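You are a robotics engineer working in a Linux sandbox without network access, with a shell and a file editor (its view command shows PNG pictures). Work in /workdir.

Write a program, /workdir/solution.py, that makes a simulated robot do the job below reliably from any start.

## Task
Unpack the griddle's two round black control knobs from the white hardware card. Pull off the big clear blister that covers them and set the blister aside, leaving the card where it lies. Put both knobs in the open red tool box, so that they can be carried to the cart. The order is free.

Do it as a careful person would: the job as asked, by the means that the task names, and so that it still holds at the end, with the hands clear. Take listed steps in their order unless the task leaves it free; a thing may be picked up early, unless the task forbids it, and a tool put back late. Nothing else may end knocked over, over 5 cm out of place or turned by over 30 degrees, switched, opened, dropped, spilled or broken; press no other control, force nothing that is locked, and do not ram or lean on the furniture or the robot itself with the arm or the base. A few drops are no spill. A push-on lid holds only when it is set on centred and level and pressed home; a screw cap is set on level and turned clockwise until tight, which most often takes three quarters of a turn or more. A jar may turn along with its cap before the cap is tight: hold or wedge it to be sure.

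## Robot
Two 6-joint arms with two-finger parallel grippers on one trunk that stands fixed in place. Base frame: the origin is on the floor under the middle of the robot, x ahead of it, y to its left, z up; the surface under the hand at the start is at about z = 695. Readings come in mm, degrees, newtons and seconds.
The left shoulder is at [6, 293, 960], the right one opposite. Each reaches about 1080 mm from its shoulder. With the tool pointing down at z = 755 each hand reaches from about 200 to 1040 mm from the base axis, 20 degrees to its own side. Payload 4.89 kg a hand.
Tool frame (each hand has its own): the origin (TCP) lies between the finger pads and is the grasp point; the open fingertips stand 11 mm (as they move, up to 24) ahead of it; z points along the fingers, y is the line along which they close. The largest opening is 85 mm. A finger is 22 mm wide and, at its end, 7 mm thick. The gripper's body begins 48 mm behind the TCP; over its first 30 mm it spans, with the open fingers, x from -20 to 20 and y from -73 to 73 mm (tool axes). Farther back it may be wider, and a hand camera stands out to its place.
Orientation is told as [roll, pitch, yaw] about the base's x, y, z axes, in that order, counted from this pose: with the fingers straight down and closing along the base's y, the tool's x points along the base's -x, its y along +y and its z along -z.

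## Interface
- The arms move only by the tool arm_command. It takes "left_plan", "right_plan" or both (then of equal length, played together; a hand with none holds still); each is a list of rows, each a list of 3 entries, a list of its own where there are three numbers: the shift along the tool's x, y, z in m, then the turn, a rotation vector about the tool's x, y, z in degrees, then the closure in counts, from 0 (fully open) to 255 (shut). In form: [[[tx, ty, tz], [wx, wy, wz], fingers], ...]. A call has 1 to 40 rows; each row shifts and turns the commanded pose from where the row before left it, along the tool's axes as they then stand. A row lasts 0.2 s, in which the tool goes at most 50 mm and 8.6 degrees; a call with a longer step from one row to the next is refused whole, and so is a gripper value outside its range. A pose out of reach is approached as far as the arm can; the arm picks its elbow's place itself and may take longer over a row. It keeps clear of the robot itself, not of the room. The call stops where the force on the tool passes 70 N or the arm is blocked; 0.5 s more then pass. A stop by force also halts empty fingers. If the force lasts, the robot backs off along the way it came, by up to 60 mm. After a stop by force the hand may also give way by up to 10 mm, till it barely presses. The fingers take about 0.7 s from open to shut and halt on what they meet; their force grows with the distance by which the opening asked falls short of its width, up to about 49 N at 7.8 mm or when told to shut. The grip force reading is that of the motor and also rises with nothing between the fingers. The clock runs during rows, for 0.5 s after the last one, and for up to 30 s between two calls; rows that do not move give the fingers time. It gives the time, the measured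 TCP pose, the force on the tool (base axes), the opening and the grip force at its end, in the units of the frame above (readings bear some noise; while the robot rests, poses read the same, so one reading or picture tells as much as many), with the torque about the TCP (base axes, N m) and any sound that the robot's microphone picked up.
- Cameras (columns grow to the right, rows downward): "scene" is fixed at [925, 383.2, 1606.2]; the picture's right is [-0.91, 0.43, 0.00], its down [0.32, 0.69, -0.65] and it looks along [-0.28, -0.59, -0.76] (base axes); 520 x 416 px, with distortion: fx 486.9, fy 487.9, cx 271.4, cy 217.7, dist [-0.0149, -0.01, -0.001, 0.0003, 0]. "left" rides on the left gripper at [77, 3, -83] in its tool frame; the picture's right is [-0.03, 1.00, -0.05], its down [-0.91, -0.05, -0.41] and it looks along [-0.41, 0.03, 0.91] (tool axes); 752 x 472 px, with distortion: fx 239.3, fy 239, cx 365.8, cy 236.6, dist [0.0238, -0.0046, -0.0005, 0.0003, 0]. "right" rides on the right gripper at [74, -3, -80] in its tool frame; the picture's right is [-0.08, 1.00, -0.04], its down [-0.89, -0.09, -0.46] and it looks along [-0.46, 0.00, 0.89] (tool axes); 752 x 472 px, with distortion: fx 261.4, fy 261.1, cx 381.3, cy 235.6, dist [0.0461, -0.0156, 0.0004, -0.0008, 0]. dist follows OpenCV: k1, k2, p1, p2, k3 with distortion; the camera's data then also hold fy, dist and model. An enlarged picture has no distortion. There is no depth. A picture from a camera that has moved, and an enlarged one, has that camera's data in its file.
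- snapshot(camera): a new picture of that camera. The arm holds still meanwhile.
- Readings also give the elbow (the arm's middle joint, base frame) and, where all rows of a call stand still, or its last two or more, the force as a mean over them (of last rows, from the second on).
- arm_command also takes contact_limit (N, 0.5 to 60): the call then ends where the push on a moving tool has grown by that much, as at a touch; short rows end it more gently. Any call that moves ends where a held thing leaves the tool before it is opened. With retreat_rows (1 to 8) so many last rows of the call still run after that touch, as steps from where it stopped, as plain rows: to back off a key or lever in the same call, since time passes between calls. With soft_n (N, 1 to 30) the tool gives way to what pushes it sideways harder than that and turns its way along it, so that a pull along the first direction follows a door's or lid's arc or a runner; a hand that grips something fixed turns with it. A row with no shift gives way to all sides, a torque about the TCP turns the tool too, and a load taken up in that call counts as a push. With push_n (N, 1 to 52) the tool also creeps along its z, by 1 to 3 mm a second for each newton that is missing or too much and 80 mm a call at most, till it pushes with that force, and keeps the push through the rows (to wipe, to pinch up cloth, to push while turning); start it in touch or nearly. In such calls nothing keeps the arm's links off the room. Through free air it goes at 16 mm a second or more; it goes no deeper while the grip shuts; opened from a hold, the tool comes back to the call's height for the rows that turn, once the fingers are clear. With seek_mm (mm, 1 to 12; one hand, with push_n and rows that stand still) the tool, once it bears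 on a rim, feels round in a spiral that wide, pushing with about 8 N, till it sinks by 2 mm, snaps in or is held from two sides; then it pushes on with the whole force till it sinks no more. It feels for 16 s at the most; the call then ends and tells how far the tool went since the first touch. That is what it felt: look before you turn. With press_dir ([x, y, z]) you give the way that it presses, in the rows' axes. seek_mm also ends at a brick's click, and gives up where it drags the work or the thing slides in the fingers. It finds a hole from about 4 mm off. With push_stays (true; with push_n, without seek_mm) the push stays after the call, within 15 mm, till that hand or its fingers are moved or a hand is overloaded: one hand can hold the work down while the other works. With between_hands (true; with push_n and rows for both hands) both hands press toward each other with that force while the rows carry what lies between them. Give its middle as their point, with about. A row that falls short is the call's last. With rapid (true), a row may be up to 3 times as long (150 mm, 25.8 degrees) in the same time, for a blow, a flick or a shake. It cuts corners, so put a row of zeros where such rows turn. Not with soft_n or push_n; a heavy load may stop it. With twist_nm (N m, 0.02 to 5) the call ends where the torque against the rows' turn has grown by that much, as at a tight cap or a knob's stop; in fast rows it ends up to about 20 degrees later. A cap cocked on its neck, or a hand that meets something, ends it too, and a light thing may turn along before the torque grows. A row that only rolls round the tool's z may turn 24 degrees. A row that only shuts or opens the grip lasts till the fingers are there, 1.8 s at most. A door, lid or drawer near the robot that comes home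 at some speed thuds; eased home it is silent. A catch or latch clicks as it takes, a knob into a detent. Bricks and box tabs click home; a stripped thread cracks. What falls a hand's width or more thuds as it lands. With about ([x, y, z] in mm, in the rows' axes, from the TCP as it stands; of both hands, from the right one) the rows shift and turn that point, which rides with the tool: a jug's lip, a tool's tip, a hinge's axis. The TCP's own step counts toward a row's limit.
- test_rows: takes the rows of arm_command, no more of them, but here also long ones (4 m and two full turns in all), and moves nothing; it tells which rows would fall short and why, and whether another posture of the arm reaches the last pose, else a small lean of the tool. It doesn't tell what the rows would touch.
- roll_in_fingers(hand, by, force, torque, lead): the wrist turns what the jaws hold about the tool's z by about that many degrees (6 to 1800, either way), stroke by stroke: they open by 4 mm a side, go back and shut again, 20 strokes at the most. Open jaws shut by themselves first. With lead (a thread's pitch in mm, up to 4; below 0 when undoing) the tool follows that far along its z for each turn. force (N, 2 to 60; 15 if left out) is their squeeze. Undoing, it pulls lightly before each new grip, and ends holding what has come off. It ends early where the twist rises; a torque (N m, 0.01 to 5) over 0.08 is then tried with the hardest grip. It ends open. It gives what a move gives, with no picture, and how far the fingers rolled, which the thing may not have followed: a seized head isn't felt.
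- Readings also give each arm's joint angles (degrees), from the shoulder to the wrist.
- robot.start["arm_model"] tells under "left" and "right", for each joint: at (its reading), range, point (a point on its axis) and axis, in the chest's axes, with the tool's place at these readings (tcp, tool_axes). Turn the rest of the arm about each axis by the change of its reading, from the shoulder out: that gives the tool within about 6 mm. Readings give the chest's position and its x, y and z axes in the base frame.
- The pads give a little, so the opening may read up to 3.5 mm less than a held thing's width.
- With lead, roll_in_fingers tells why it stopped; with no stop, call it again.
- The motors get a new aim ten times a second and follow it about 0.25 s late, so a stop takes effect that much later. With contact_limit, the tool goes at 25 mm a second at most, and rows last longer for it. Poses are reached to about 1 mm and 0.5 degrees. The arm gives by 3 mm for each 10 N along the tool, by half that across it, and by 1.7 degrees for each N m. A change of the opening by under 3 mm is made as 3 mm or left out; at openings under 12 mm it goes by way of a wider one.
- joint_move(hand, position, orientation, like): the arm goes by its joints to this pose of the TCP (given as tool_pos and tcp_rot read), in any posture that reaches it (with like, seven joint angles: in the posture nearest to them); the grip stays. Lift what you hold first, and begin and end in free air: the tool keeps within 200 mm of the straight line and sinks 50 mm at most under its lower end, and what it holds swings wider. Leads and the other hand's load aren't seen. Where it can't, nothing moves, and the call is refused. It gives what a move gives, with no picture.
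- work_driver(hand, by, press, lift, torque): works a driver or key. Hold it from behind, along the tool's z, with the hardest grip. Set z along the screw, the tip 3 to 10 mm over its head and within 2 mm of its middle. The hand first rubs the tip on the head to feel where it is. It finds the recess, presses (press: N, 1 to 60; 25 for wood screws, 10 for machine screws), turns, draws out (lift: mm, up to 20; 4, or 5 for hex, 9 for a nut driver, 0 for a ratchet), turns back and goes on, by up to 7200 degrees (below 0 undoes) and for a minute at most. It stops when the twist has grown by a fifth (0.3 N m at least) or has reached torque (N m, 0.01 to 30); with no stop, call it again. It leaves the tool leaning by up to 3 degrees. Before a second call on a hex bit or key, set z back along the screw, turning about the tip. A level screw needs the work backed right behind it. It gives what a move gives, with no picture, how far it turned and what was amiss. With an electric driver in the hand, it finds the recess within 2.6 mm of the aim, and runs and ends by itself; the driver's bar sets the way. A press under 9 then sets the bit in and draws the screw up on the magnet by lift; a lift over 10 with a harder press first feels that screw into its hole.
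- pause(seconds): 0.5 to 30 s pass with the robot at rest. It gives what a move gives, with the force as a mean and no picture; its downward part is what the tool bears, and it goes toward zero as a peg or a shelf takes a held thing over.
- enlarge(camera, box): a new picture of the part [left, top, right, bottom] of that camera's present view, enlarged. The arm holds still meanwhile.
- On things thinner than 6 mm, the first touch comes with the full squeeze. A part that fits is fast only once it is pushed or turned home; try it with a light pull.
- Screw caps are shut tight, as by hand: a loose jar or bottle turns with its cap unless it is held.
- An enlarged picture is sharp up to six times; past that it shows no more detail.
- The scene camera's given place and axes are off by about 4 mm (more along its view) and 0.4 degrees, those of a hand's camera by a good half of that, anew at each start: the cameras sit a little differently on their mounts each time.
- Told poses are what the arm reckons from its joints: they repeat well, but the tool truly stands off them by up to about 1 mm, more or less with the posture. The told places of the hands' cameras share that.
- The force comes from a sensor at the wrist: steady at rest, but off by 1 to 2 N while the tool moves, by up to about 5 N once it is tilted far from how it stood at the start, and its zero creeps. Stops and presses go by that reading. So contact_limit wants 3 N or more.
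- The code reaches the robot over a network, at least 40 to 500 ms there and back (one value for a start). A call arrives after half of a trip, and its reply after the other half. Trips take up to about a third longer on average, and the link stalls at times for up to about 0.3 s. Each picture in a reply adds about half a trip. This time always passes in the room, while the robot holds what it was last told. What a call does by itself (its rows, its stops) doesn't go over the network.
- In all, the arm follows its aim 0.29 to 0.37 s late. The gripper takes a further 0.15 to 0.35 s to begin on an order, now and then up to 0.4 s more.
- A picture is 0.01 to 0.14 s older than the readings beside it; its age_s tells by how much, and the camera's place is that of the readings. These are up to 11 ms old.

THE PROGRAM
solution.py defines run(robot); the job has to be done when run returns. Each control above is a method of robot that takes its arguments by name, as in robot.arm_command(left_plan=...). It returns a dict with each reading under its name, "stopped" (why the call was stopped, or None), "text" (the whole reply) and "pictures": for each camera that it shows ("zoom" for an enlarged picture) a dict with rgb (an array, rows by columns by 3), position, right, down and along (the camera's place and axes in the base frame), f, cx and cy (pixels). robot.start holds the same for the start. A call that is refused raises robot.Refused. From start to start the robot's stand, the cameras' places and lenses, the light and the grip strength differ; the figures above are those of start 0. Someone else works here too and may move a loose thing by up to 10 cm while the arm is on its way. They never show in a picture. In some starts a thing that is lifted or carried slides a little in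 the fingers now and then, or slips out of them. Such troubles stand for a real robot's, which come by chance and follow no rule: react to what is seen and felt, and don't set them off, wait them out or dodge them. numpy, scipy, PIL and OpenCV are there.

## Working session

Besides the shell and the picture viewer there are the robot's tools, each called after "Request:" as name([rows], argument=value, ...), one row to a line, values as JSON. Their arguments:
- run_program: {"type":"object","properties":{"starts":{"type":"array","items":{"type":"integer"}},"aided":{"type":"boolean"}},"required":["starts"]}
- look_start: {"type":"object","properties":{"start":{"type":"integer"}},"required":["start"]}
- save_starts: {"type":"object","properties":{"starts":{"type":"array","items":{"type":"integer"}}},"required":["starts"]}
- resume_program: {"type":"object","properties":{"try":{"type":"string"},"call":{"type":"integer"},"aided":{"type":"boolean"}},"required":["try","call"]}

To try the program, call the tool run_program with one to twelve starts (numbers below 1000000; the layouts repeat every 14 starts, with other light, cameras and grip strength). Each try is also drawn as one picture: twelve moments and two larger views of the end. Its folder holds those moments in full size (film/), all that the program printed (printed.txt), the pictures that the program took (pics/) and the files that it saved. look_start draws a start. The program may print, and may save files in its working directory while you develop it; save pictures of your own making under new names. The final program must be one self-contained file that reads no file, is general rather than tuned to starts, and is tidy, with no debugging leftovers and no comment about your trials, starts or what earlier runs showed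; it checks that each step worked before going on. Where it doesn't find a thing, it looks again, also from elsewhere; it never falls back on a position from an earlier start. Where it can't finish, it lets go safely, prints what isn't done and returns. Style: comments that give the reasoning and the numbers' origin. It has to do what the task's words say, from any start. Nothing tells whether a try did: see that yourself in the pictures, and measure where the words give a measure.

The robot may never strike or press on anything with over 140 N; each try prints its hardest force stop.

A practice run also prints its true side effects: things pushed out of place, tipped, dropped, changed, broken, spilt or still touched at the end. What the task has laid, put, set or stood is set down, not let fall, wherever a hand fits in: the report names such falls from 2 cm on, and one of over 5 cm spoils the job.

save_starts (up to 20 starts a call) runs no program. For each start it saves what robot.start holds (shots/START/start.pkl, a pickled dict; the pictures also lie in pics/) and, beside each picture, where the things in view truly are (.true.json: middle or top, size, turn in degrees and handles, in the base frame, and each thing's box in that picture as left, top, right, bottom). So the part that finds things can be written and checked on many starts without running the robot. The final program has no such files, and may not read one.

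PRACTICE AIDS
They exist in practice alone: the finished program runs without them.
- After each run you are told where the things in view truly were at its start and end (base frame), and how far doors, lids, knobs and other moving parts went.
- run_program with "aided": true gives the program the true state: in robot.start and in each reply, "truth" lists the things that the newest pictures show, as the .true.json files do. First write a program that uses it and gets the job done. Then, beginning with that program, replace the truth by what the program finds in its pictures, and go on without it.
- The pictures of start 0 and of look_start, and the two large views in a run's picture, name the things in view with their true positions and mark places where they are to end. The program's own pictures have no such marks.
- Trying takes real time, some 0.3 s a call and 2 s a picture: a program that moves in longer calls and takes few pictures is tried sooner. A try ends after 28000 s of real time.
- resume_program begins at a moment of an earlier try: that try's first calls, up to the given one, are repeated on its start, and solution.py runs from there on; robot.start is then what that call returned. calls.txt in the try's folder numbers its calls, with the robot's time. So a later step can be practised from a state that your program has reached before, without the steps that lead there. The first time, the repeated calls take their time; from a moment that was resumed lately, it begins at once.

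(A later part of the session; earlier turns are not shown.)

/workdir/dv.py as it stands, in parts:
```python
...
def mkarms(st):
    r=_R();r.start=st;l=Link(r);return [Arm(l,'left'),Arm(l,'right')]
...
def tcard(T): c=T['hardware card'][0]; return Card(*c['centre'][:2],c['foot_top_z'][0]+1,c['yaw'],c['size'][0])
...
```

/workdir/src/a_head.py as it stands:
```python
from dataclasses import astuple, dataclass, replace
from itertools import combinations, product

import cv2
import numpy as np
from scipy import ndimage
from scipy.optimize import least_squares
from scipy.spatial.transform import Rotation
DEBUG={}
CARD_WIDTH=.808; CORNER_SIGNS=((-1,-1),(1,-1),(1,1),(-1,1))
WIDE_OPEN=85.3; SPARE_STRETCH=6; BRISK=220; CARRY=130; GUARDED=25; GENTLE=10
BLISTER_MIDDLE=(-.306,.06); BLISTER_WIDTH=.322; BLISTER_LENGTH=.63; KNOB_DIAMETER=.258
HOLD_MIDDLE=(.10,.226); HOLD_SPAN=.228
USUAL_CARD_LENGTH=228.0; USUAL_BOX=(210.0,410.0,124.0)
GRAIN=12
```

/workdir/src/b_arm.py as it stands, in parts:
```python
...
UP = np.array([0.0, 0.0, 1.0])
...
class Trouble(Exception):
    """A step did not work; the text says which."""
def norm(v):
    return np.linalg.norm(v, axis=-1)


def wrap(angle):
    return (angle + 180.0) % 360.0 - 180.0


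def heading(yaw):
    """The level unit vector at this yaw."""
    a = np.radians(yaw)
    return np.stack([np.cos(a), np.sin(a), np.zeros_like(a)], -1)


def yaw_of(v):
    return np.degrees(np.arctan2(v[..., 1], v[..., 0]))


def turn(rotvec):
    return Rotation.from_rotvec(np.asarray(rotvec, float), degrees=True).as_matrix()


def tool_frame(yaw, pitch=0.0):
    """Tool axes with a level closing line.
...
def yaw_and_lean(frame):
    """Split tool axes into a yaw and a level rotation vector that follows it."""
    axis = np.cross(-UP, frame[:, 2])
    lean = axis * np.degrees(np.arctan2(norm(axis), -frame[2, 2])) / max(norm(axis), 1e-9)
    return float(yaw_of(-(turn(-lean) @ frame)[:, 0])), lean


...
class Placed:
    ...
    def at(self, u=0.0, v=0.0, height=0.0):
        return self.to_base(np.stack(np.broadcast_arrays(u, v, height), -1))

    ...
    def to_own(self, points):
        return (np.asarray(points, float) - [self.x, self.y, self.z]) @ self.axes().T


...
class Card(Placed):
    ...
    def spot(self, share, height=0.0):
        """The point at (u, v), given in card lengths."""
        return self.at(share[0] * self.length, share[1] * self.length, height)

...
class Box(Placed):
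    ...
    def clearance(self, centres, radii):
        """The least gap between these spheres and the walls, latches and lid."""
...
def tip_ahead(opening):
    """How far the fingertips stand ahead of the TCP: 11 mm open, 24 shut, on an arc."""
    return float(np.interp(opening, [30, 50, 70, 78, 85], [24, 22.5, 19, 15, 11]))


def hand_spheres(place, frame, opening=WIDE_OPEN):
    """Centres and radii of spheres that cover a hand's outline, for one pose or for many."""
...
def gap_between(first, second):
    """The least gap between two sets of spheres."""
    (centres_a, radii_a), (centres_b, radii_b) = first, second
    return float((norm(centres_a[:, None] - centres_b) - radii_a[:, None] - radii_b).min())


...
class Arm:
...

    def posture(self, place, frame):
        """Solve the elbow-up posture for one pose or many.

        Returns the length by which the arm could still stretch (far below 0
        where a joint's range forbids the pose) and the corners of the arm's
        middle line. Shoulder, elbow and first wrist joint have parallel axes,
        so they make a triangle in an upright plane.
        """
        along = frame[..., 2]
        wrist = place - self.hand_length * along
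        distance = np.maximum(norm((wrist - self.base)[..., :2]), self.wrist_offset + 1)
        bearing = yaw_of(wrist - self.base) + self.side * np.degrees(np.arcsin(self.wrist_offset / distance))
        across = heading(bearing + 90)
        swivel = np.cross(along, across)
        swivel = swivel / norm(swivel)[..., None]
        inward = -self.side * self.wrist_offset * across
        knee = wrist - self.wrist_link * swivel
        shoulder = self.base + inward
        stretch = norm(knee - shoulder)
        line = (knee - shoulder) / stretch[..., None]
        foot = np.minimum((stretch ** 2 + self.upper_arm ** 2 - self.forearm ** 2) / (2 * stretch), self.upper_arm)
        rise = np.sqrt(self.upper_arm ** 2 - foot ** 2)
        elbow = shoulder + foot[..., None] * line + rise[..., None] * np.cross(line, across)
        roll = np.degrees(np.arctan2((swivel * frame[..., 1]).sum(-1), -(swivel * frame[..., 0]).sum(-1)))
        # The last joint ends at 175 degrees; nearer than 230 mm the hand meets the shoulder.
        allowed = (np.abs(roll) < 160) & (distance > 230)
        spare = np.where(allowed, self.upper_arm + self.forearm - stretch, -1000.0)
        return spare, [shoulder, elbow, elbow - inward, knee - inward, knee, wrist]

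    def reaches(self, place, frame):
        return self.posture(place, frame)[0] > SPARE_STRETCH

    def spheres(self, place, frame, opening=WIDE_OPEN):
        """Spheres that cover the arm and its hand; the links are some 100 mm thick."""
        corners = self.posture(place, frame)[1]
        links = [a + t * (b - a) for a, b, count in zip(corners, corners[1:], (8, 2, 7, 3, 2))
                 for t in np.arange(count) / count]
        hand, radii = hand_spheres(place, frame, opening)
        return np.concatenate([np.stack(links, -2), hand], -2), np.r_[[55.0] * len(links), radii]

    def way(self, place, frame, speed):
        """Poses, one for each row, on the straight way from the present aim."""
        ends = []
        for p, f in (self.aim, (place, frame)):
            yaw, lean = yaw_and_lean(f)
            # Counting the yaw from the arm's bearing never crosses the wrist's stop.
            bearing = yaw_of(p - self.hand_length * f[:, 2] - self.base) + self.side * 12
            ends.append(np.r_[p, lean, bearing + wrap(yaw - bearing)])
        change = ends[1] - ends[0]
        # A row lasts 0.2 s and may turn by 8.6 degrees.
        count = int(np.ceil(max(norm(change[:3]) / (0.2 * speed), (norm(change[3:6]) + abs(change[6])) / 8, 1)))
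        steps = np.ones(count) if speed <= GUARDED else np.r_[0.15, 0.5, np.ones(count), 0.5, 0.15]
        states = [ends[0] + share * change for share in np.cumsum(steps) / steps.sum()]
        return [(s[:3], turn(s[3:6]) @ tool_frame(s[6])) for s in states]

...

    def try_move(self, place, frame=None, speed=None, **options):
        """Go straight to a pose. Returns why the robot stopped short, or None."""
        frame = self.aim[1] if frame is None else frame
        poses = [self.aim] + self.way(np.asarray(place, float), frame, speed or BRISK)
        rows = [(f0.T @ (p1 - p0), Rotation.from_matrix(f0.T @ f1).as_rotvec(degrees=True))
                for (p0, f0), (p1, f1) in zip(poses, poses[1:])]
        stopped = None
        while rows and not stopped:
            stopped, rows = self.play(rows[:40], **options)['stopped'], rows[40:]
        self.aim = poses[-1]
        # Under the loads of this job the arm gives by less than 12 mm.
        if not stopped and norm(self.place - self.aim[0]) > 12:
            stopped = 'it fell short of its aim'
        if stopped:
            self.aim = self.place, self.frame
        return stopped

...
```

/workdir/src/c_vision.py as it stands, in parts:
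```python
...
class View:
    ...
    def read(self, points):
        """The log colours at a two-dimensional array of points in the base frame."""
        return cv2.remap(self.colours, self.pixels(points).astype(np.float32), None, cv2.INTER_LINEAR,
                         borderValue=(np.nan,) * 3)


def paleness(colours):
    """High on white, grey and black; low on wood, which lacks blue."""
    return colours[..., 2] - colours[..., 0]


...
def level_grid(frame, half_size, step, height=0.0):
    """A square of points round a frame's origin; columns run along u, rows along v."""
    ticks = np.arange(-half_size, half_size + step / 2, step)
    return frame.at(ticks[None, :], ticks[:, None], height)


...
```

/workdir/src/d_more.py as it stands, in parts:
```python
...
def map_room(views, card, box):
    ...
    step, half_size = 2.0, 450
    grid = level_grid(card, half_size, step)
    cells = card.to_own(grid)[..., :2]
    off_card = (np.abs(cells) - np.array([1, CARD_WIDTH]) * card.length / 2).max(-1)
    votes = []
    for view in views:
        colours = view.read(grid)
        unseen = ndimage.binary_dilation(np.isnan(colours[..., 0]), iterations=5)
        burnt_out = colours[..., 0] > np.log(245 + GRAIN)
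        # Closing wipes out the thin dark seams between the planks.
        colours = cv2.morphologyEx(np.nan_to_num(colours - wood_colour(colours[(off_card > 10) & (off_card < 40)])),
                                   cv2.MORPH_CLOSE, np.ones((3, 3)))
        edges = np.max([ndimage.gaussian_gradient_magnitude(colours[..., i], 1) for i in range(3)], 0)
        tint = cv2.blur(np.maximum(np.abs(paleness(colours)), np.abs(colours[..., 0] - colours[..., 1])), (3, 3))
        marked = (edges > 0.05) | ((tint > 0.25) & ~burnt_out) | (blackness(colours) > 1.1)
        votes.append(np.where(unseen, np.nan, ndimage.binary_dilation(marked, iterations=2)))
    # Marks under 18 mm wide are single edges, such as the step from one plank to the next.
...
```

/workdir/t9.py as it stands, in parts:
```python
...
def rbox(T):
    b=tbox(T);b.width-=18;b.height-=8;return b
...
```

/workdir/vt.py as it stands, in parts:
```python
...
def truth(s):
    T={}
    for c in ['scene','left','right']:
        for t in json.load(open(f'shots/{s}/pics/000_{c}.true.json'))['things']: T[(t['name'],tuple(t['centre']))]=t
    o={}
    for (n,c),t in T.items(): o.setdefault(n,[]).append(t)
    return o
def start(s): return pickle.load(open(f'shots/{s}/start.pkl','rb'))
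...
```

View /workdir/v/a.png

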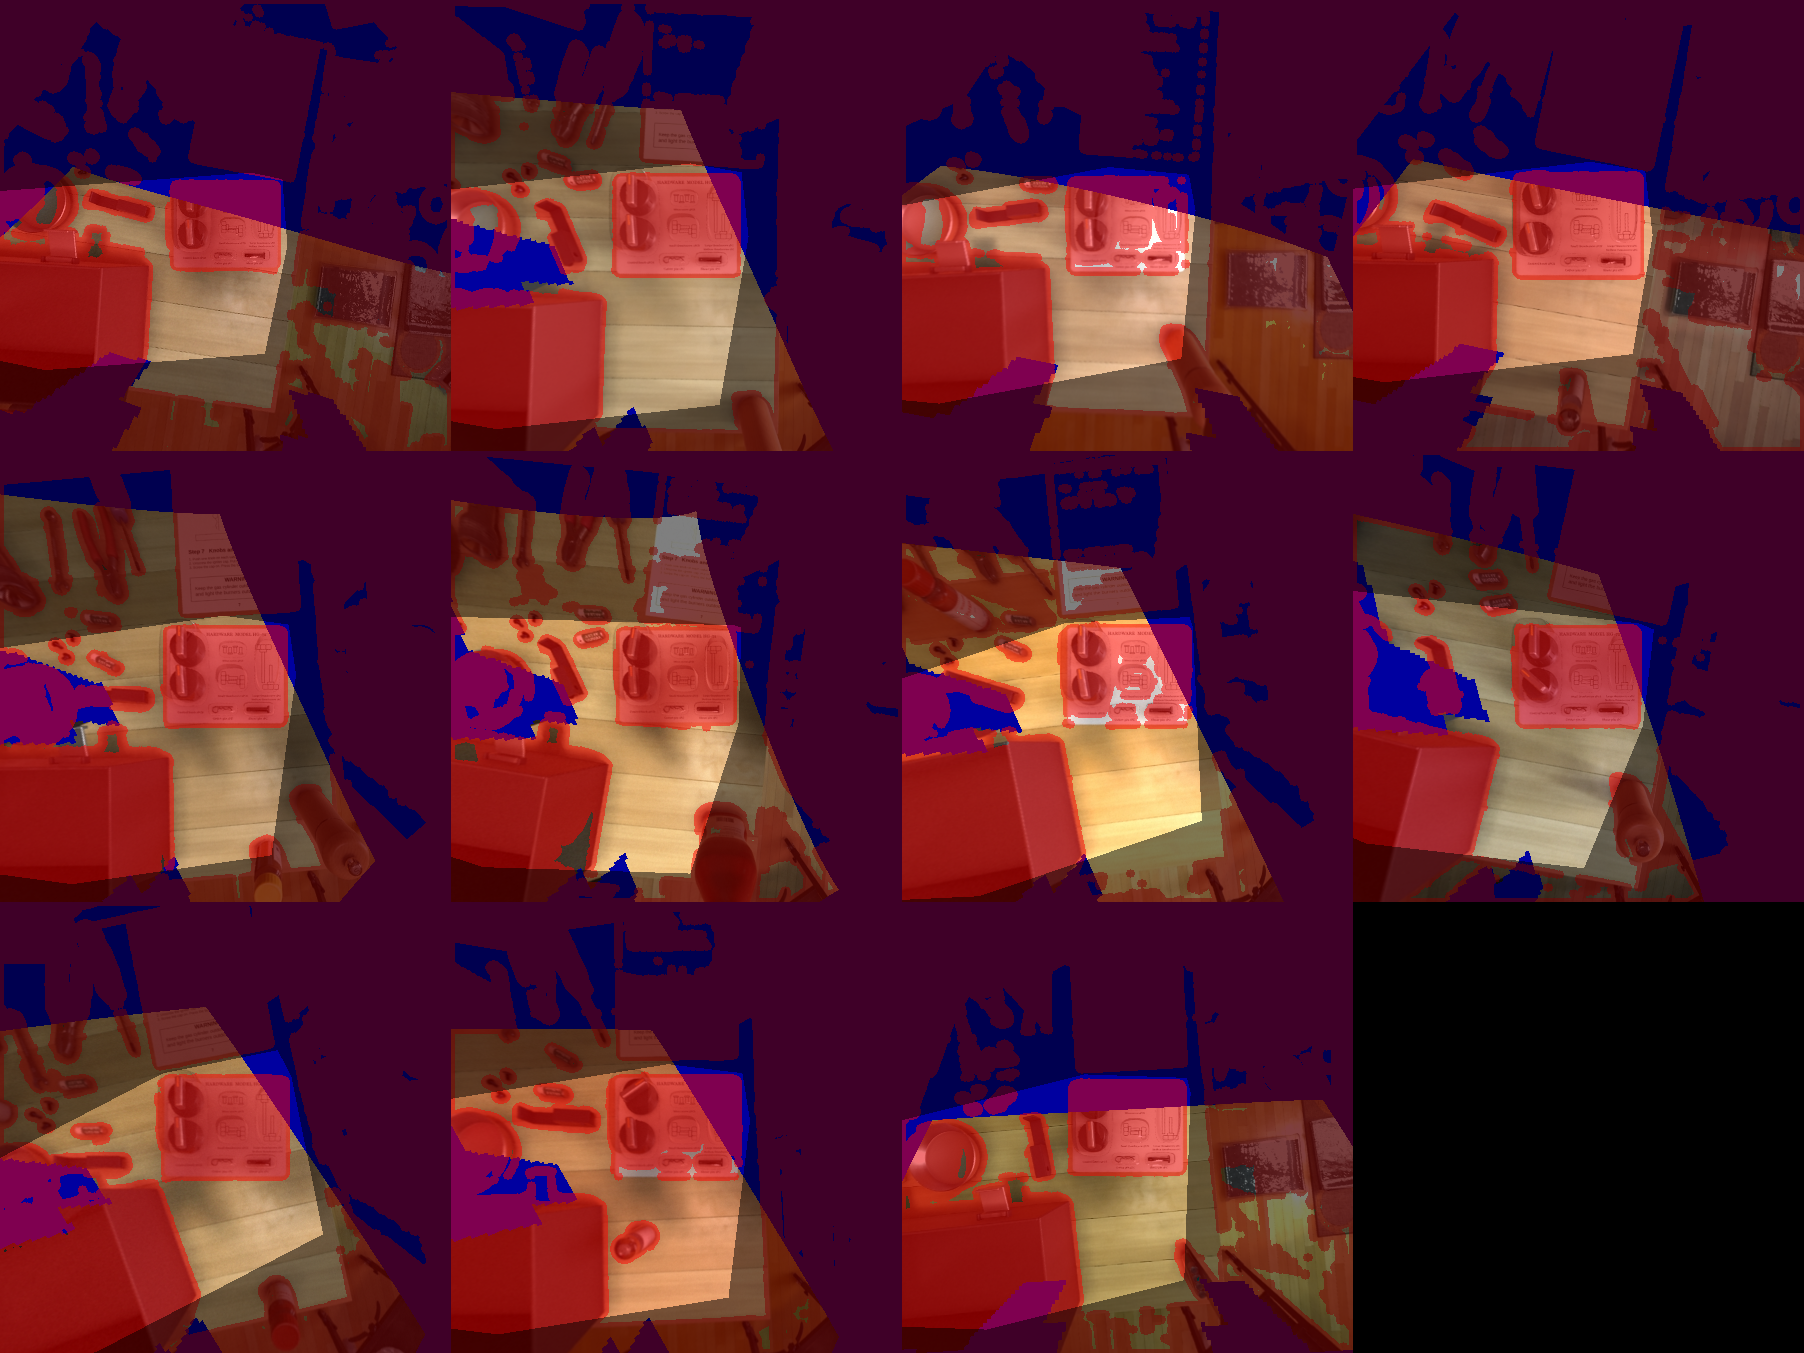

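```bash
cd /workdir
python - <<'E'
s=open('src/d_more.py').read()
s=s.replace("burnt_out = colours[..., 0] > np.log(245 + GRAIN)","burnt_out = (colours[..., 0] > np.log(245 + GRAIN)) & (paleness(colours) < -0.15)  # overexposed wood")
open('src/d_more.py','w').write(s)
s=open('src/b_arm.py').read()
s=s.replace('''    def way(self, place, frame, speed):
        """Poses, one for each row, on the straight way from the present aim."""
        ends = []
        for p, f in (self.aim, (place, frame)):''','''    def way(self, start, goal, speed):
        """Poses, one for each row, on the straight way from one pose to another."""
        ends = []
        for p, f in (start, goal):''')
s=s.replace("self.way(np.asarray(place, float), frame, speed or BRISK)","self.way(self.aim, (np.asarray(place, float), frame), speed)")
s=s.replace("speed=None","speed=BRISK")
s=s.replace("""            bearing = yaw_of(p - self.hand_length * f[:, 2] - self.base) + self.side * 12
""","""            bearing = self.bearing(p - self.hand_length * f[:, 2])
""")
s=s.replace('''    def posture(self, place, frame):''','''    def bearing(self, wrist):
        """The yaw of the arm's upright plane; with the tool at this yaw, the last joint is in mid-range."""
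        distance = np.maximum(norm((wrist - self.base)[..., :2]), self.wrist_offset)
        return yaw_of(wrist - self.base) + self.side * np.degrees(np.arcsin(self.wrist_offset / distance))

    def posture(self, place, frame):''')
s=s.replace("""        distance = np.maximum(norm((wrist - self.base)[..., :2]), self.wrist_offset + 1)
        bearing = yaw_of(wrist - self.base) + self.side * np.degrees(np.arcsin(self.wrist_offset / distance))
        across = heading(bearing + 90)
""","""        across = heading(self.bearing(wrist) + 90)
""").replace("(distance > 230)","(norm((wrist - self.base)[..., :2]) > 230)")
s=s.replace('''"""Spheres that cover the arm and its hand; the links are some 100 mm thick."""''','''"""Spheres that cover the arm and its hand. The robot keeps two links' middles 120 mm apart."""''').replace("[55.0] * len(links)","[60.0] * len(links)")
s=s.replace('''    """The least gap between two sets of spheres."""
    (centres_a, radii_a), (centres_b, radii_b) = first, second
    return float((norm(centres_a[:, None] - centres_b) - radii_a[:, None] - radii_b).min())''','''    """The least gap between two sets of spheres; the first may be given for many poses."""
    (centres_a, radii_a), (centres_b, radii_b) = first, second
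    gaps = norm(centres_a[..., None, :] - centres_b) - radii_a[:, None] - radii_b
    return gaps.min((-1, -2), initial=np.inf)''')
s=s.replace('''    def spheres(self, place, frame, opening=WIDE_OPEN):''','''    def within_reach(self, place, frame):
        """This place, or the nearest one toward the arm's base that the tool reaches."""
        places = place - np.arange(0, 600, 10)[:, None] * heading(yaw_of(place - self.base))
        return places[(self.posture(places, frame)[0] > 2 * SPARE_STRETCH).argmax()]

    def spheres(self, place, frame, opening=WIDE_OPEN):''')
open('src/b_arm.py','w').write(s)
open('src/a_head.py','a').write('BLISTER_GRIP=39; BLISTER_LIFT=60; KNOB_GRIP=24; BOX_FLOOR=4; HOLD_LEAN=33; HOVER=170\n')
E
cat > src/e_plan.py <<'E'
# --------------------------------------------------------------------------
# Planning
# --------------------------------------------------------------------------

def margin_along(arm, poses, box, other):
    """The least gap to the box and the other arm on the way through these poses."""
    rows = [pose for start, goal in zip(poses, poses[1:]) for pose in arm.way(start, goal, BRISK)]
    places, frames = map(np.array, zip(*rows))
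    if arm.posture(places, frames)[0].min() < 0:
        return -np.inf
    spheres = arm.spheres(places, frames, arm.width)
    return min(box.clearance(*spheres).min(), gap_between(spheres, other.spheres(*other.aim, other.width)).min())


def plan_route(arm, goal, z, box, other):
    """The poses of a way up, across and down to a goal; across at height z, if the arms allow it."""
    def raised(pose, height, forward):
        place, frame = pose
        if place[2] >= height and not forward:
            return pose
        return arm.within_reach(np.array([place[0] + forward, place[1], max(place[2], height)]), frame), frame

    routes = []
    # A detour forward takes one arm's wrist round the other's shoulder.
    for lower, first, last in sorted(product((0, 60, 120, -80), (0, 90), (0, 90)), key=lambda d: np.abs(d).sum()):
        poses = [arm.aim, raised(arm.aim, z - lower, first), raised(goal, z - lower, last), goal]
        poses = [poses[0]] + [pose for before, pose in zip(poses, poses[1:]) if pose is not before]
        routes.append((margin_along(arm, poses, box, other), poses[1:]))
        if routes[-1][0] > 15:
            break
    margin, route = max(routes, key=lambda r: round(r[0] / 2, 0))
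    if margin < -3:  # the spheres are a little fatter than the hand
        raise Trouble(f'the {arm.name} arm has no free way')
    return route


@dataclass
class Pull:
    """How one hand pulls at the blister while the other keeps the card down."""
    puller: Arm
    holder: Arm
    grip_turn: float  # the puller's yaw, counted from the card's
    grip_pitch: float
    hold_turn: float  # where the holder leans, counted from the card's u

    def grip(self, card, height):
        return card.spot(BLISTER_MIDDLE, height), tool_frame(card.yaw + self.grip_turn, self.grip_pitch)

    def hold_opening(self, card):
        """Leaning along u, the fingers stand either side of the low empty blister; else shut, on top of it."""
        return 0.0 if self.hold_turn else HOLD_SPAN * card.length - 7

    def hold(self, card, height):
        """The pose that puts the fingertips' lower edges, 11 mm off their middle, at this height."""
        frame = tool_frame(card.yaw + 180 + self.hold_turn, -HOLD_LEAN - abs(self.hold_turn) / 5)
        return card.spot(HOLD_MIDDLE, height) - frame @ [11, 0, tip_ahead(self.hold_opening(card))], frame

    def margin(self, card, box):
        """The least gap between the arms and to the box during the pull."""
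        grips = [self.grip(card, height) for height in (BLISTER_GRIP, BLISTER_GRIP + BLISTER_LIFT, HOVER)]
        holds = [self.hold(card, height) for height in (0, 50)]
        if not all([self.puller.reaches(*pose) for pose in grips] + [self.holder.reaches(*pose) for pose in holds]):
            return -np.inf
        pulling = [self.puller.spheres(*pose) for pose in grips]
        down, up = (self.holder.spheres(*pose, self.hold_opening(card)) for pose in holds)
        return min([gap_between(spheres, down) for spheres in pulling]
                   + [gap_between(spheres, up) for spheres in pulling[1:]]
                   + [box.clearance(*spheres) for spheres in (*pulling, down, up)])


def plan_pull(pairs, card, box):
    """The most upright pull with room enough, for one of these (puller, holder) pairs."""
    pulls = [Pull(*pair, *angles) for pair in pairs
             for angles in product((90, -90), (0, -10, 10, -20, 20, -28, 28), (0, 30, -30, 55, -55))]
    margins = np.array([pull.margin(card, box) for pull in pulls])
    DEBUG['pull'] = margins
    merit = np.minimum(margins, 10) - [abs(pull.grip_pitch) / 10 + abs(pull.hold_turn) / 5 for pull in pulls]
    if margins[merit.argmax()] < -3:
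        raise Trouble('the two hands cannot both get at the card')
    return pulls[merit.argmax()]


def plan_aside(arm, pitch, card, box, room):
    """The pose that sets the blister on bare bench, with the most room round it and the hand."""
    from_things, from_not_bare = room
    places = level_grid(card, 300, 10, BLISTER_GRIP).reshape(-1, 3)
    places = places[from_not_bare(places) > 15]
    angles = np.radians(np.arange(0, 360, 20))
    # The blister's outline, a rounded oblong, along the tool's heading and closing line.
    outline = np.c_[np.cbrt(np.cos(angles)) * BLISTER_LENGTH, np.cbrt(np.sin(angles)) * BLISTER_WIDTH] * card.length / 2
    best = -15, None
    for yaw in card.yaw + np.arange(0, 360, 10) if len(places) else ():
        frame = tool_frame(yaw, pitch)
        centres, radii = hand_spheres(places, frame)
        on_the_way = centres + (card.at() - places)[:, None] / 3
        hand = np.minimum(np.minimum(from_things(centres), from_things(on_the_way)) - radii,
                          box.clearance(centres, radii)[:, None]).min(1)
        foot = from_not_bare(places[:, None] + outline @ heading(np.array([yaw, yaw + 90]))).min(1)
        merit = np.minimum(np.minimum(hand, 2 * foot - 10), 35) - norm(places - card.at()) / 30
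        merit[~(arm.reaches(places, frame) & arm.reaches(places + 90 * UP, frame))] = -np.inf
        if merit.max() > best[0]:
            best = merit.max(), (places[merit.argmax()], frame)
    if best[1] is None:
        raise Trouble('there is no bare bench for the blister')
    DEBUG['aside'] = best[0]
    return best[1]


def knob_spheres(feet, diameter):
    return np.reshape(feet, (-1, 3)) + 18 * UP, np.full(len(feet), diameter / 2 + 3)


@dataclass
class SetDown:
    """How a knob gets onto the box's floor: straight from a pose over the rim to one at the floor."""
    merit: float
    arm: Arm
    pitch: float
    entry: tuple
    floor: tuple


def plan_set_down(arm, box, diameter, taken, pitches, leave_room):
    """The arm's roomiest way into the box, clear of the taken places; None if it has none.

    The box can stand at the very end of the arm's reach. A tool that leans
    toward the arm's base gets farther, and it reaches farther at the floor than
    over the rim, so the entry may lie nearer and lean more than the end.
    With leave_room, a good place must remain for another knob.
    """
    others = knob_spheres(taken, diameter)

    def margin(places, frames):
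        gaps = np.full(len(places), -np.inf)
        frames = np.broadcast_to(frames, (len(places), 3, 3))
        near = arm.reaches(places, frames)
        hand, radii = hand_spheres(places[near], frames[near], diameter + 10)
        knob, knob_radius = knob_spheres(places[near] - KNOB_GRIP * UP, diameter)
        spheres = np.concatenate([hand, knob[:, None]], 1), np.r_[radii, knob_radius.max(initial=0)]
        gaps[near] = np.minimum(box.clearance(*spheres), gap_between(spheres, others) + 5)
        return gaps

    inset = diameter / 2 + 10
    grid = box.at(np.arange(inset - box.width / 2, box.width / 2 - inset, 10)[:, None],
                  np.arange(inset - box.length / 2, box.length / 2 - inset, 12), BOX_FLOOR + KNOB_GRIP).reshape(-1, 3)
    # First, for each place and pitch, the yaw with the most room near the floor.
    candidates = []
    for pitch in pitches:
        frames = np.array([tool_frame(box.yaw + yaw, pitch) for yaw in range(0, 360, 10)])
        gaps = np.array([np.minimum(margin(grid, frame), margin(grid - 50 * frame[:, 2], frame)) for frame in frames])
        candidates += [(place, frames[column.argmax()], pitch, column.max())
                       for place, column in zip(grid, gaps.T) if column.max() > 0]
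    if not candidates:
        return None
    places, frames, pitch, low_gaps = map(np.array, zip(*candidates))

    inward = heading(yaw_of(arm.base - box.at()))
    rise = box.height + 25 - BOX_FLOOR  # the knob's foot passes 25 mm over the rim
    entries = list(product((0, 25, 50), (0, 12, 24)))

    def on_entry(share, shift, lean):
        return places + share * (rise * UP + shift * inward), turn(share * lean * np.cross(UP, inward)) @ frames

    gaps = np.array([np.min([low_gaps] + [margin(*on_entry(share, *entry)) for share in (0.25, 0.5, 0.7, 1)], 0)
                     for entry in entries])
    merits = np.minimum(gaps, 25) - np.abs(pitch) / 6 - (np.array(entries) @ [0.02, 0.1])[:, None]
    merit = total = np.where(gaps > 0, merits, -np.inf).max(0)
    if leave_room:
        apart = norm(places[:, None] - places) > diameter + 30
        total = merit + 2 * np.minimum(merit, np.where(apart, merit, -20).max(1, initial=-20))
    # Among equals, the place nearest to the box's middle line.
    best = (total - np.abs(box.to_own(places)[:, 0]) / 100).argmax()
    if merit[best] == -np.inf:
        return None
    entry = [part[best] for part in on_entry(1, *entries[np.where(gaps > 0, merits, -np.inf)[:, best].argmax()])]
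    DEBUG['down'] = gaps[:, best].max(), entries[merits[:, best].argmax()]
    return SetDown(total[best], arm, pitch[best], tuple(entry), (places[best], frames[best]))


E
cat > t10.py <<'E'
from dv import *
from t9 import rbox
for s in range(14):
    st=start(s);arms=mkarms(st);T=truth(s);b=rbox(T);c=tcard(T);t=time.time()
    p=plan_pull([arms,arms[::-1]],c,b);o=[f'{p.puller.name[0]} {p.grip_turn} {p.grip_pitch} {p.hold_turn} m{p.margin(c,b):.0f} spare {p.holder.posture(*p.hold(c,50))[0]:.0f} {time.time()-t:.1f}s']
    taken=[]
    for k in range(2):
        t=time.time();r=[]
        for a in arms:
            d=plan_set_down(a,b,KNOB_DIAMETER*c.length,taken,(0,10,-10,20,-20,30,40),k==0)
            if d:r.append((d.merit,d,DEBUG['down']))
        _,d,g=max(r,key=lambda x:x[0]);taken.append(d.floor[0]-24*UP)
        o.append(f'{d.arm.name[0]} p{d.pitch} y{wrap(yaw_and_lean(d.floor[1])[0]-b.yaw):.0f} {np.round(b.to_own(d.floor[0])[:2])} gap {g[0]:.0f} {g[1]} {[round(x[0]) for x in r]} {time.time()-t:.1f}s')
    print(s,*o,sep=' | ',flush=True)
E
python t10.py
```

```text
0 | l 90 0 0 m13 spare 372 0.2s | r p10 y-130 [ 5. 82.] gap 23 (0, 0) [-36, 63] 0.7s | r p10 y120 [ 5. -2.] gap 23 (0, 0) [21] 0.6s
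1 | l 90 20 0 m13 spare 64 0.1s | l p0 y-50 [  -4. -114.] gap 33 (0, 0) [75] 1.4s | l p0 y50 [ -4. -18.] gap 33 (0, 0) [25] 1.1s
2 | l 90 0 0 m19 spare 304 0.2s | r p30 y120 [ 9. 44.] gap 25 (25, 0) [-12, 57] 0.4s | r p30 y-140 [  9. 152.] gap 20 (0, 12) [4, 13] 0.4s
3 | l 90 0 0 m26 spare 299 0.2s | r p20 y-170 [ 16. 117.] gap 22 (0, 12) [50] 0.4s | r p30 y120 [ 6. 21.] gap 15 (25, 0) [10] 0.4s
4 | l 90 0 0 m12 spare 265 0.2s | l p10 y60 [-17.  96.] gap 25 (0, 12) [59] 0.4s | l p-20 y-20 [63. 96.] gap 12 (25, 0) [8] 0.4s
5 | r 90 0 0 m17 spare 120 0.1s | r p0 y-60 [  -2. -104.] gap 31 (0, 0) [75] 1.1s | r p0 y60 [ -2. -20.] gap 26 (0, 0) [25] 0.9s
6 | l 90 0 0 m18 spare 92 0.1s | l p0 y-120 [  -4. -126.] gap 31 (0, 0) [75] 1.1s | l p0 y60 [ -4. -30.] gap 32 (0, 0) [25] 0.9s
7 | l 90 0 0 m18 spare 314 0.2s | r p-10 y60 [  1. 114.] gap 24 (0, 0) [51, 68] 0.6s | r p10 y120 [ 1. 30.] gap 24 (0, 0) [15, 23] 0.5s
8 | r -90 0 0 m24 spare 439 0.2s | l p0 y60 [-26. 137.] gap 22 (25, 0) [64, 24] 0.5s | l p30 y80 [ 4. 41.] gap 27 (0, 0) [20, 4] 0.5s
9 | l 90 0 0 m23 spare 60 0.1s | l p0 y60 [  3. -55.] gap 37 (0, 0) [75] 1.1s | l p0 y60 [ 3. 65.] gap 37 (0, 0) [25] 0.9s
10 | r -90 0 0 m16 spare 425 0.2s | l p0 y60 [ -7. 125.] gap 20 (25, 0) [45, 34] 0.5s | l p-20 y-60 [13. 53.] gap 18 (25, 0) [14, 12] 0.4s
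11 | l 90 0 0 m13 spare 315 0.2s | l p0 y140 [-20. 101.] gap 21 (0, 0) [61, 53] 0.6s | l p20 y130 [10. 29.] gap 23 (25, 0) [19, 17] 0.5s
12 | l 90 0 0 m15 spare 29 0.1s | l p0 y-60 [ -3. -62.] gap 43 (0, 0) [75] 1.5s | l p0 y60 [ -3. 106.] gap 43 (0, 0) [25] 1.1s
13 | l 90 0 0 m24 spare 51 0.1s | l p0 y-60 [  4. -51.] gap 36 (0, 0) [75] 1.2s | l p0 y50 [ 4. 45.] gap 32 (0, 0) [25] 0.9s
```

```bash
cd /workdir && cut -d'#' -f1 runs/006_start3/log.txt | sed -n 21,48p | cut -c1-170 && cut -d'#' -f1 runs/006_start3/log.txt | sed -n 55,64p | cut -c1-170; grep -h -B1 -A1 "left the tool" runs/00[56]*/log.txt | cut -d'#' -f1 | cut -c1-330; for s in 0 1 2 4 6 8 9 12 13; do grep -h -A1 "pop" runs/006_start$s/log.txt | cut -d'#' -f1 | sed 's/.* F /F /' | tr '\n' ' '; echo; done
```

```text
18 36.7 l 6 [580.3, -48.0, 826.9] [0.0, -33.1, -40.9] F [0.1, -0.4, -0.7] w 49.2 0.2  
19 39.1 l 11 [579.9, -48.1, 813.8] [0.0, -33.1, -40.9] F [0.5, -0.2, 0.8] w 49.2 0.4 stopped in row 9 (left hand): TOUCH 
20 40.3 l 2 [579.9, -48.1, 813.1] [0.1, -33.5, -40.9] F [-0.8, 1.2, 13.2] w 49.5 1.9  
21 42.2 r 6 [684.1, -82.8, 910.1] [0.3, 0.1, 49.0] F [0.3, -0.8, 0.3] w 85.1 0.1  
22 42.2 snapshot {'camera': 'right'} pic 7
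23 42.2 snapshot {'camera': 'scene'} pic 8
24 44.5 r 6 [685.1, -81.5, 860.2] [0.3, 0.1, 49.0] F [-0.2, -0.6, 0.0] w 85.1 0.0  
25 47.4 r 11 [684.3, -82.0, 829.3] [0.3, 0.1, 49.0] F [-0.1, -0.5, -0.2] w 85.1 0.1  
26 49.0 r 1 [685.5, -82.9, 831.4] [-0.2, 0.0, 49.0] F [2.7, -3.1, 2.8] w 79.9 22.2  
27 51.3 r 8 [684.2, -81.9, 844.7] [0.2, 0.1, 49.0] F [0.1, -0.7, -0.5] w 79.9 22.1 heard: pop 
28 53.8 r 9 [684.8, -82.1, 894.3] [0.2, 0.1, 49.0] F [0.1, -0.6, -0.1] w 79.9 21.4  
29 53.8 snapshot {'camera': 'right'} pic 9
30 56.3 l 8 [579.5, -47.8, 846.5] [0.0, -33.1, -40.9] F [0.8, -0.5, -1.7] w 49.2 0.0  
31 58.7 l 8 [490.4, 33.4, 964.9] [0.0, -32.9, -40.9] F [0.3, -0.2, -1.0] w 49.2 0.0  
32 62.4 l 15 [450.5, 420.4, 1191.7] [-0.1, 0.0, 0.0] F [-0.4, -0.7, -0.1] w 49.2 0.0  
33 66.4 r 16 [740.5, 112.0, 893.8] [-0.1, 0.3, -41.0] F [-0.1, -1.0, 0.1] w 79.9 21.8  
34 66.4 snapshot {'camera': 'right'} pic 10
35 68.9 r 8 [740.3, 112.0, 850.4] [-0.1, 0.3, -41.0] F [-0.3, -0.6, 0.0] w 79.9 21.9  
36 71.9 r 18 [740.7, 112.5, 832.9] [0.0, 0.1, -41.0] F [-0.4, -0.5, 1.3] w 79.9 21.7 stopped in row 12 (right hand): TOUCH 
37 73.0 r 1 [740.6, 112.5, 832.6] [0.0, 0.1, -41.0] F [-0.2, -0.3, 0.1] w 85.1 0.0  
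38 76.2 r 12 [740.9, 112.5, 920.8] [0.0, 0.1, -41.0] F [-0.7, -0.6, -0.3] w 85.1 0.0  
39 76.2 snapshot {'camera': 'right'} pic 11
40 76.2 snapshot {'camera': 'scene'} pic 12
41 80.5 r 16 [711.7, -51.9, 980.7] [0.2, -0.2, 48.7] F [0.0, -0.4, -0.1] w 85.1 0.0  
42 80.5 snapshot {'camera': 'right'} pic 13
43 80.5 snapshot {'camera': 'scene'} pic 14
44 82.9 r 7 [660.5, -111.3, 875.1] [0.2, -0.2, 49.2] F [0.2, -0.3, 0.1] w 77.2 0.0  
45 82.9 snapshot {'camera': 'right'} pic 15
51 96.1 snapshot {'camera': 'right'} pic 16
52 96.1 snapshot {'camera': 'scene'} pic 17
53 100.1 r 10 [950.4, -65.8, 844.0] [-20.4, 0.8, 107.9] F [0.2, -0.6, 1.4] w 39.3 55.8 stopped in row 10 (right hand): the held thing left the tool; the commanded pose is
54 101.6 r 1 [950.4, -65.8, 843.9] [-20.3, 0.8, 107.9] F [0.3, -0.6, 0.2] w 74.2 0.0  
55 104.3 r 10 [951.5, -65.6, 977.0] [-20.3, 0.8, 107.9] F [0.0, -0.8, -0.4] w 74.2 0.0  
56 104.3 snapshot {'camera': 'right'} pic 18
57 108.0 r 14 [712.3, -51.0, 981.7] [0.1, 0.0, 49.1] F [0.0, -0.5, 0.1] w 74.2 0.0  
58 108.0 snapshot {'camera': 'right'} pic 19
59 108.0 snapshot {'camera': 'scene'} pic 20
60 110.5 r 7 [718.5, -54.9, 875.2] [0.2, 0.0, 49.2] F [-0.2, -0.1, 0.3] w 77.5 0.0  
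49 96.9 r 10 [448.4, -501.7, 905.7] [0.1, 0.3, -0.9] F [-0.2, -0.3, 0.1] w 51.2 49.3  
50 101.0 r 18 [759.6, -678.4, 904.2] [-0.1, 0.4, -54.9] F [-0.2, 0.4, 0.9] w 44.8 0.1 heard: thud | stopped in row 18 (right hand): the held thing left the tool; the commanded pose is now the measured one 
51 101.0 snapshot {'camera': 'right'} pic 16
--
52 96.1 snapshot {'camera': 'scene'} pic 17
53 100.1 r 10 [950.4, -65.8, 844.0] [-20.4, 0.8, 107.9] F [0.2, -0.6, 1.4] w 39.3 55.8 stopped in row 10 (right hand): the held thing left the tool; the commanded pose is now the measured one 
54 101.6 r 1 [950.4, -65.8, 843.9] [-20.3, 0.8, 107.9] F [0.3, -0.6, 0.2] w 74.2 0.0  
--
49 113.8 l 10 [598.0, -44.0, 955.7] [0.2, -0.2, 42.1] F [-0.1, -0.3, -1.0] w 56.1 86.2  
50 118.3 l 18 [924.9, 47.7, 956.4] [-10.5, 10.8, 111.8] F [-0.8, -0.2, 0.0] w 28.7 1.5 stopped in row 18 (left hand): the held thing left the tool; the commanded pose is now the measured one 
51 118.3 snapshot {'camera': 'left'} pic 16
F [0.4, -1.9, 2.6] w 67.3 23.1 heard: pop  F [-0.4, 0.6, -0.2] w 67.3 23.3   
F [0.2, 0.0, 0.1] w 77.6 26.6 heard: pop  F [0.2, 0.3, 0.3] w 77.6 26.4   
F [-0.6, 1.4, -0.1] w 73.6 21.7 heard: pop  F [-0.1, 0.8, -0.4] w 73.6 21.8   
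F [0.2, -0.3, -0.8] w 75.7 24.8 heard: pop  F [0.0, -0.2, -1.1] w 75.7 24.6   
F [-0.3, 0.2, -0.2] w 73.2 39.5 heard: pop  F [-0.1, 0.0, 0.0] w 73.2 39.7   
F [-0.4, 0.0, -1.0] w 77.2 46.5 heard: pop  F [-0.2, -0.1, -0.6] w 77.2 47.2   
F [0.2, 0.1, 0.2] w 76.8 32.9 heard: pop  F [0.6, 0.0, 0.2] w 76.4 33.0   
F [-0.2, -0.5, 0.5] w 78.5 42.9 heard: pop  F [0.4, -0.7, -0.3] w 78.5 43.1   
F [0.0, 0.2, -0.1] w 79.4 28.4 heard: pop  F [-0.1, 0.1, -0.3] w 79.4 28.3   
```

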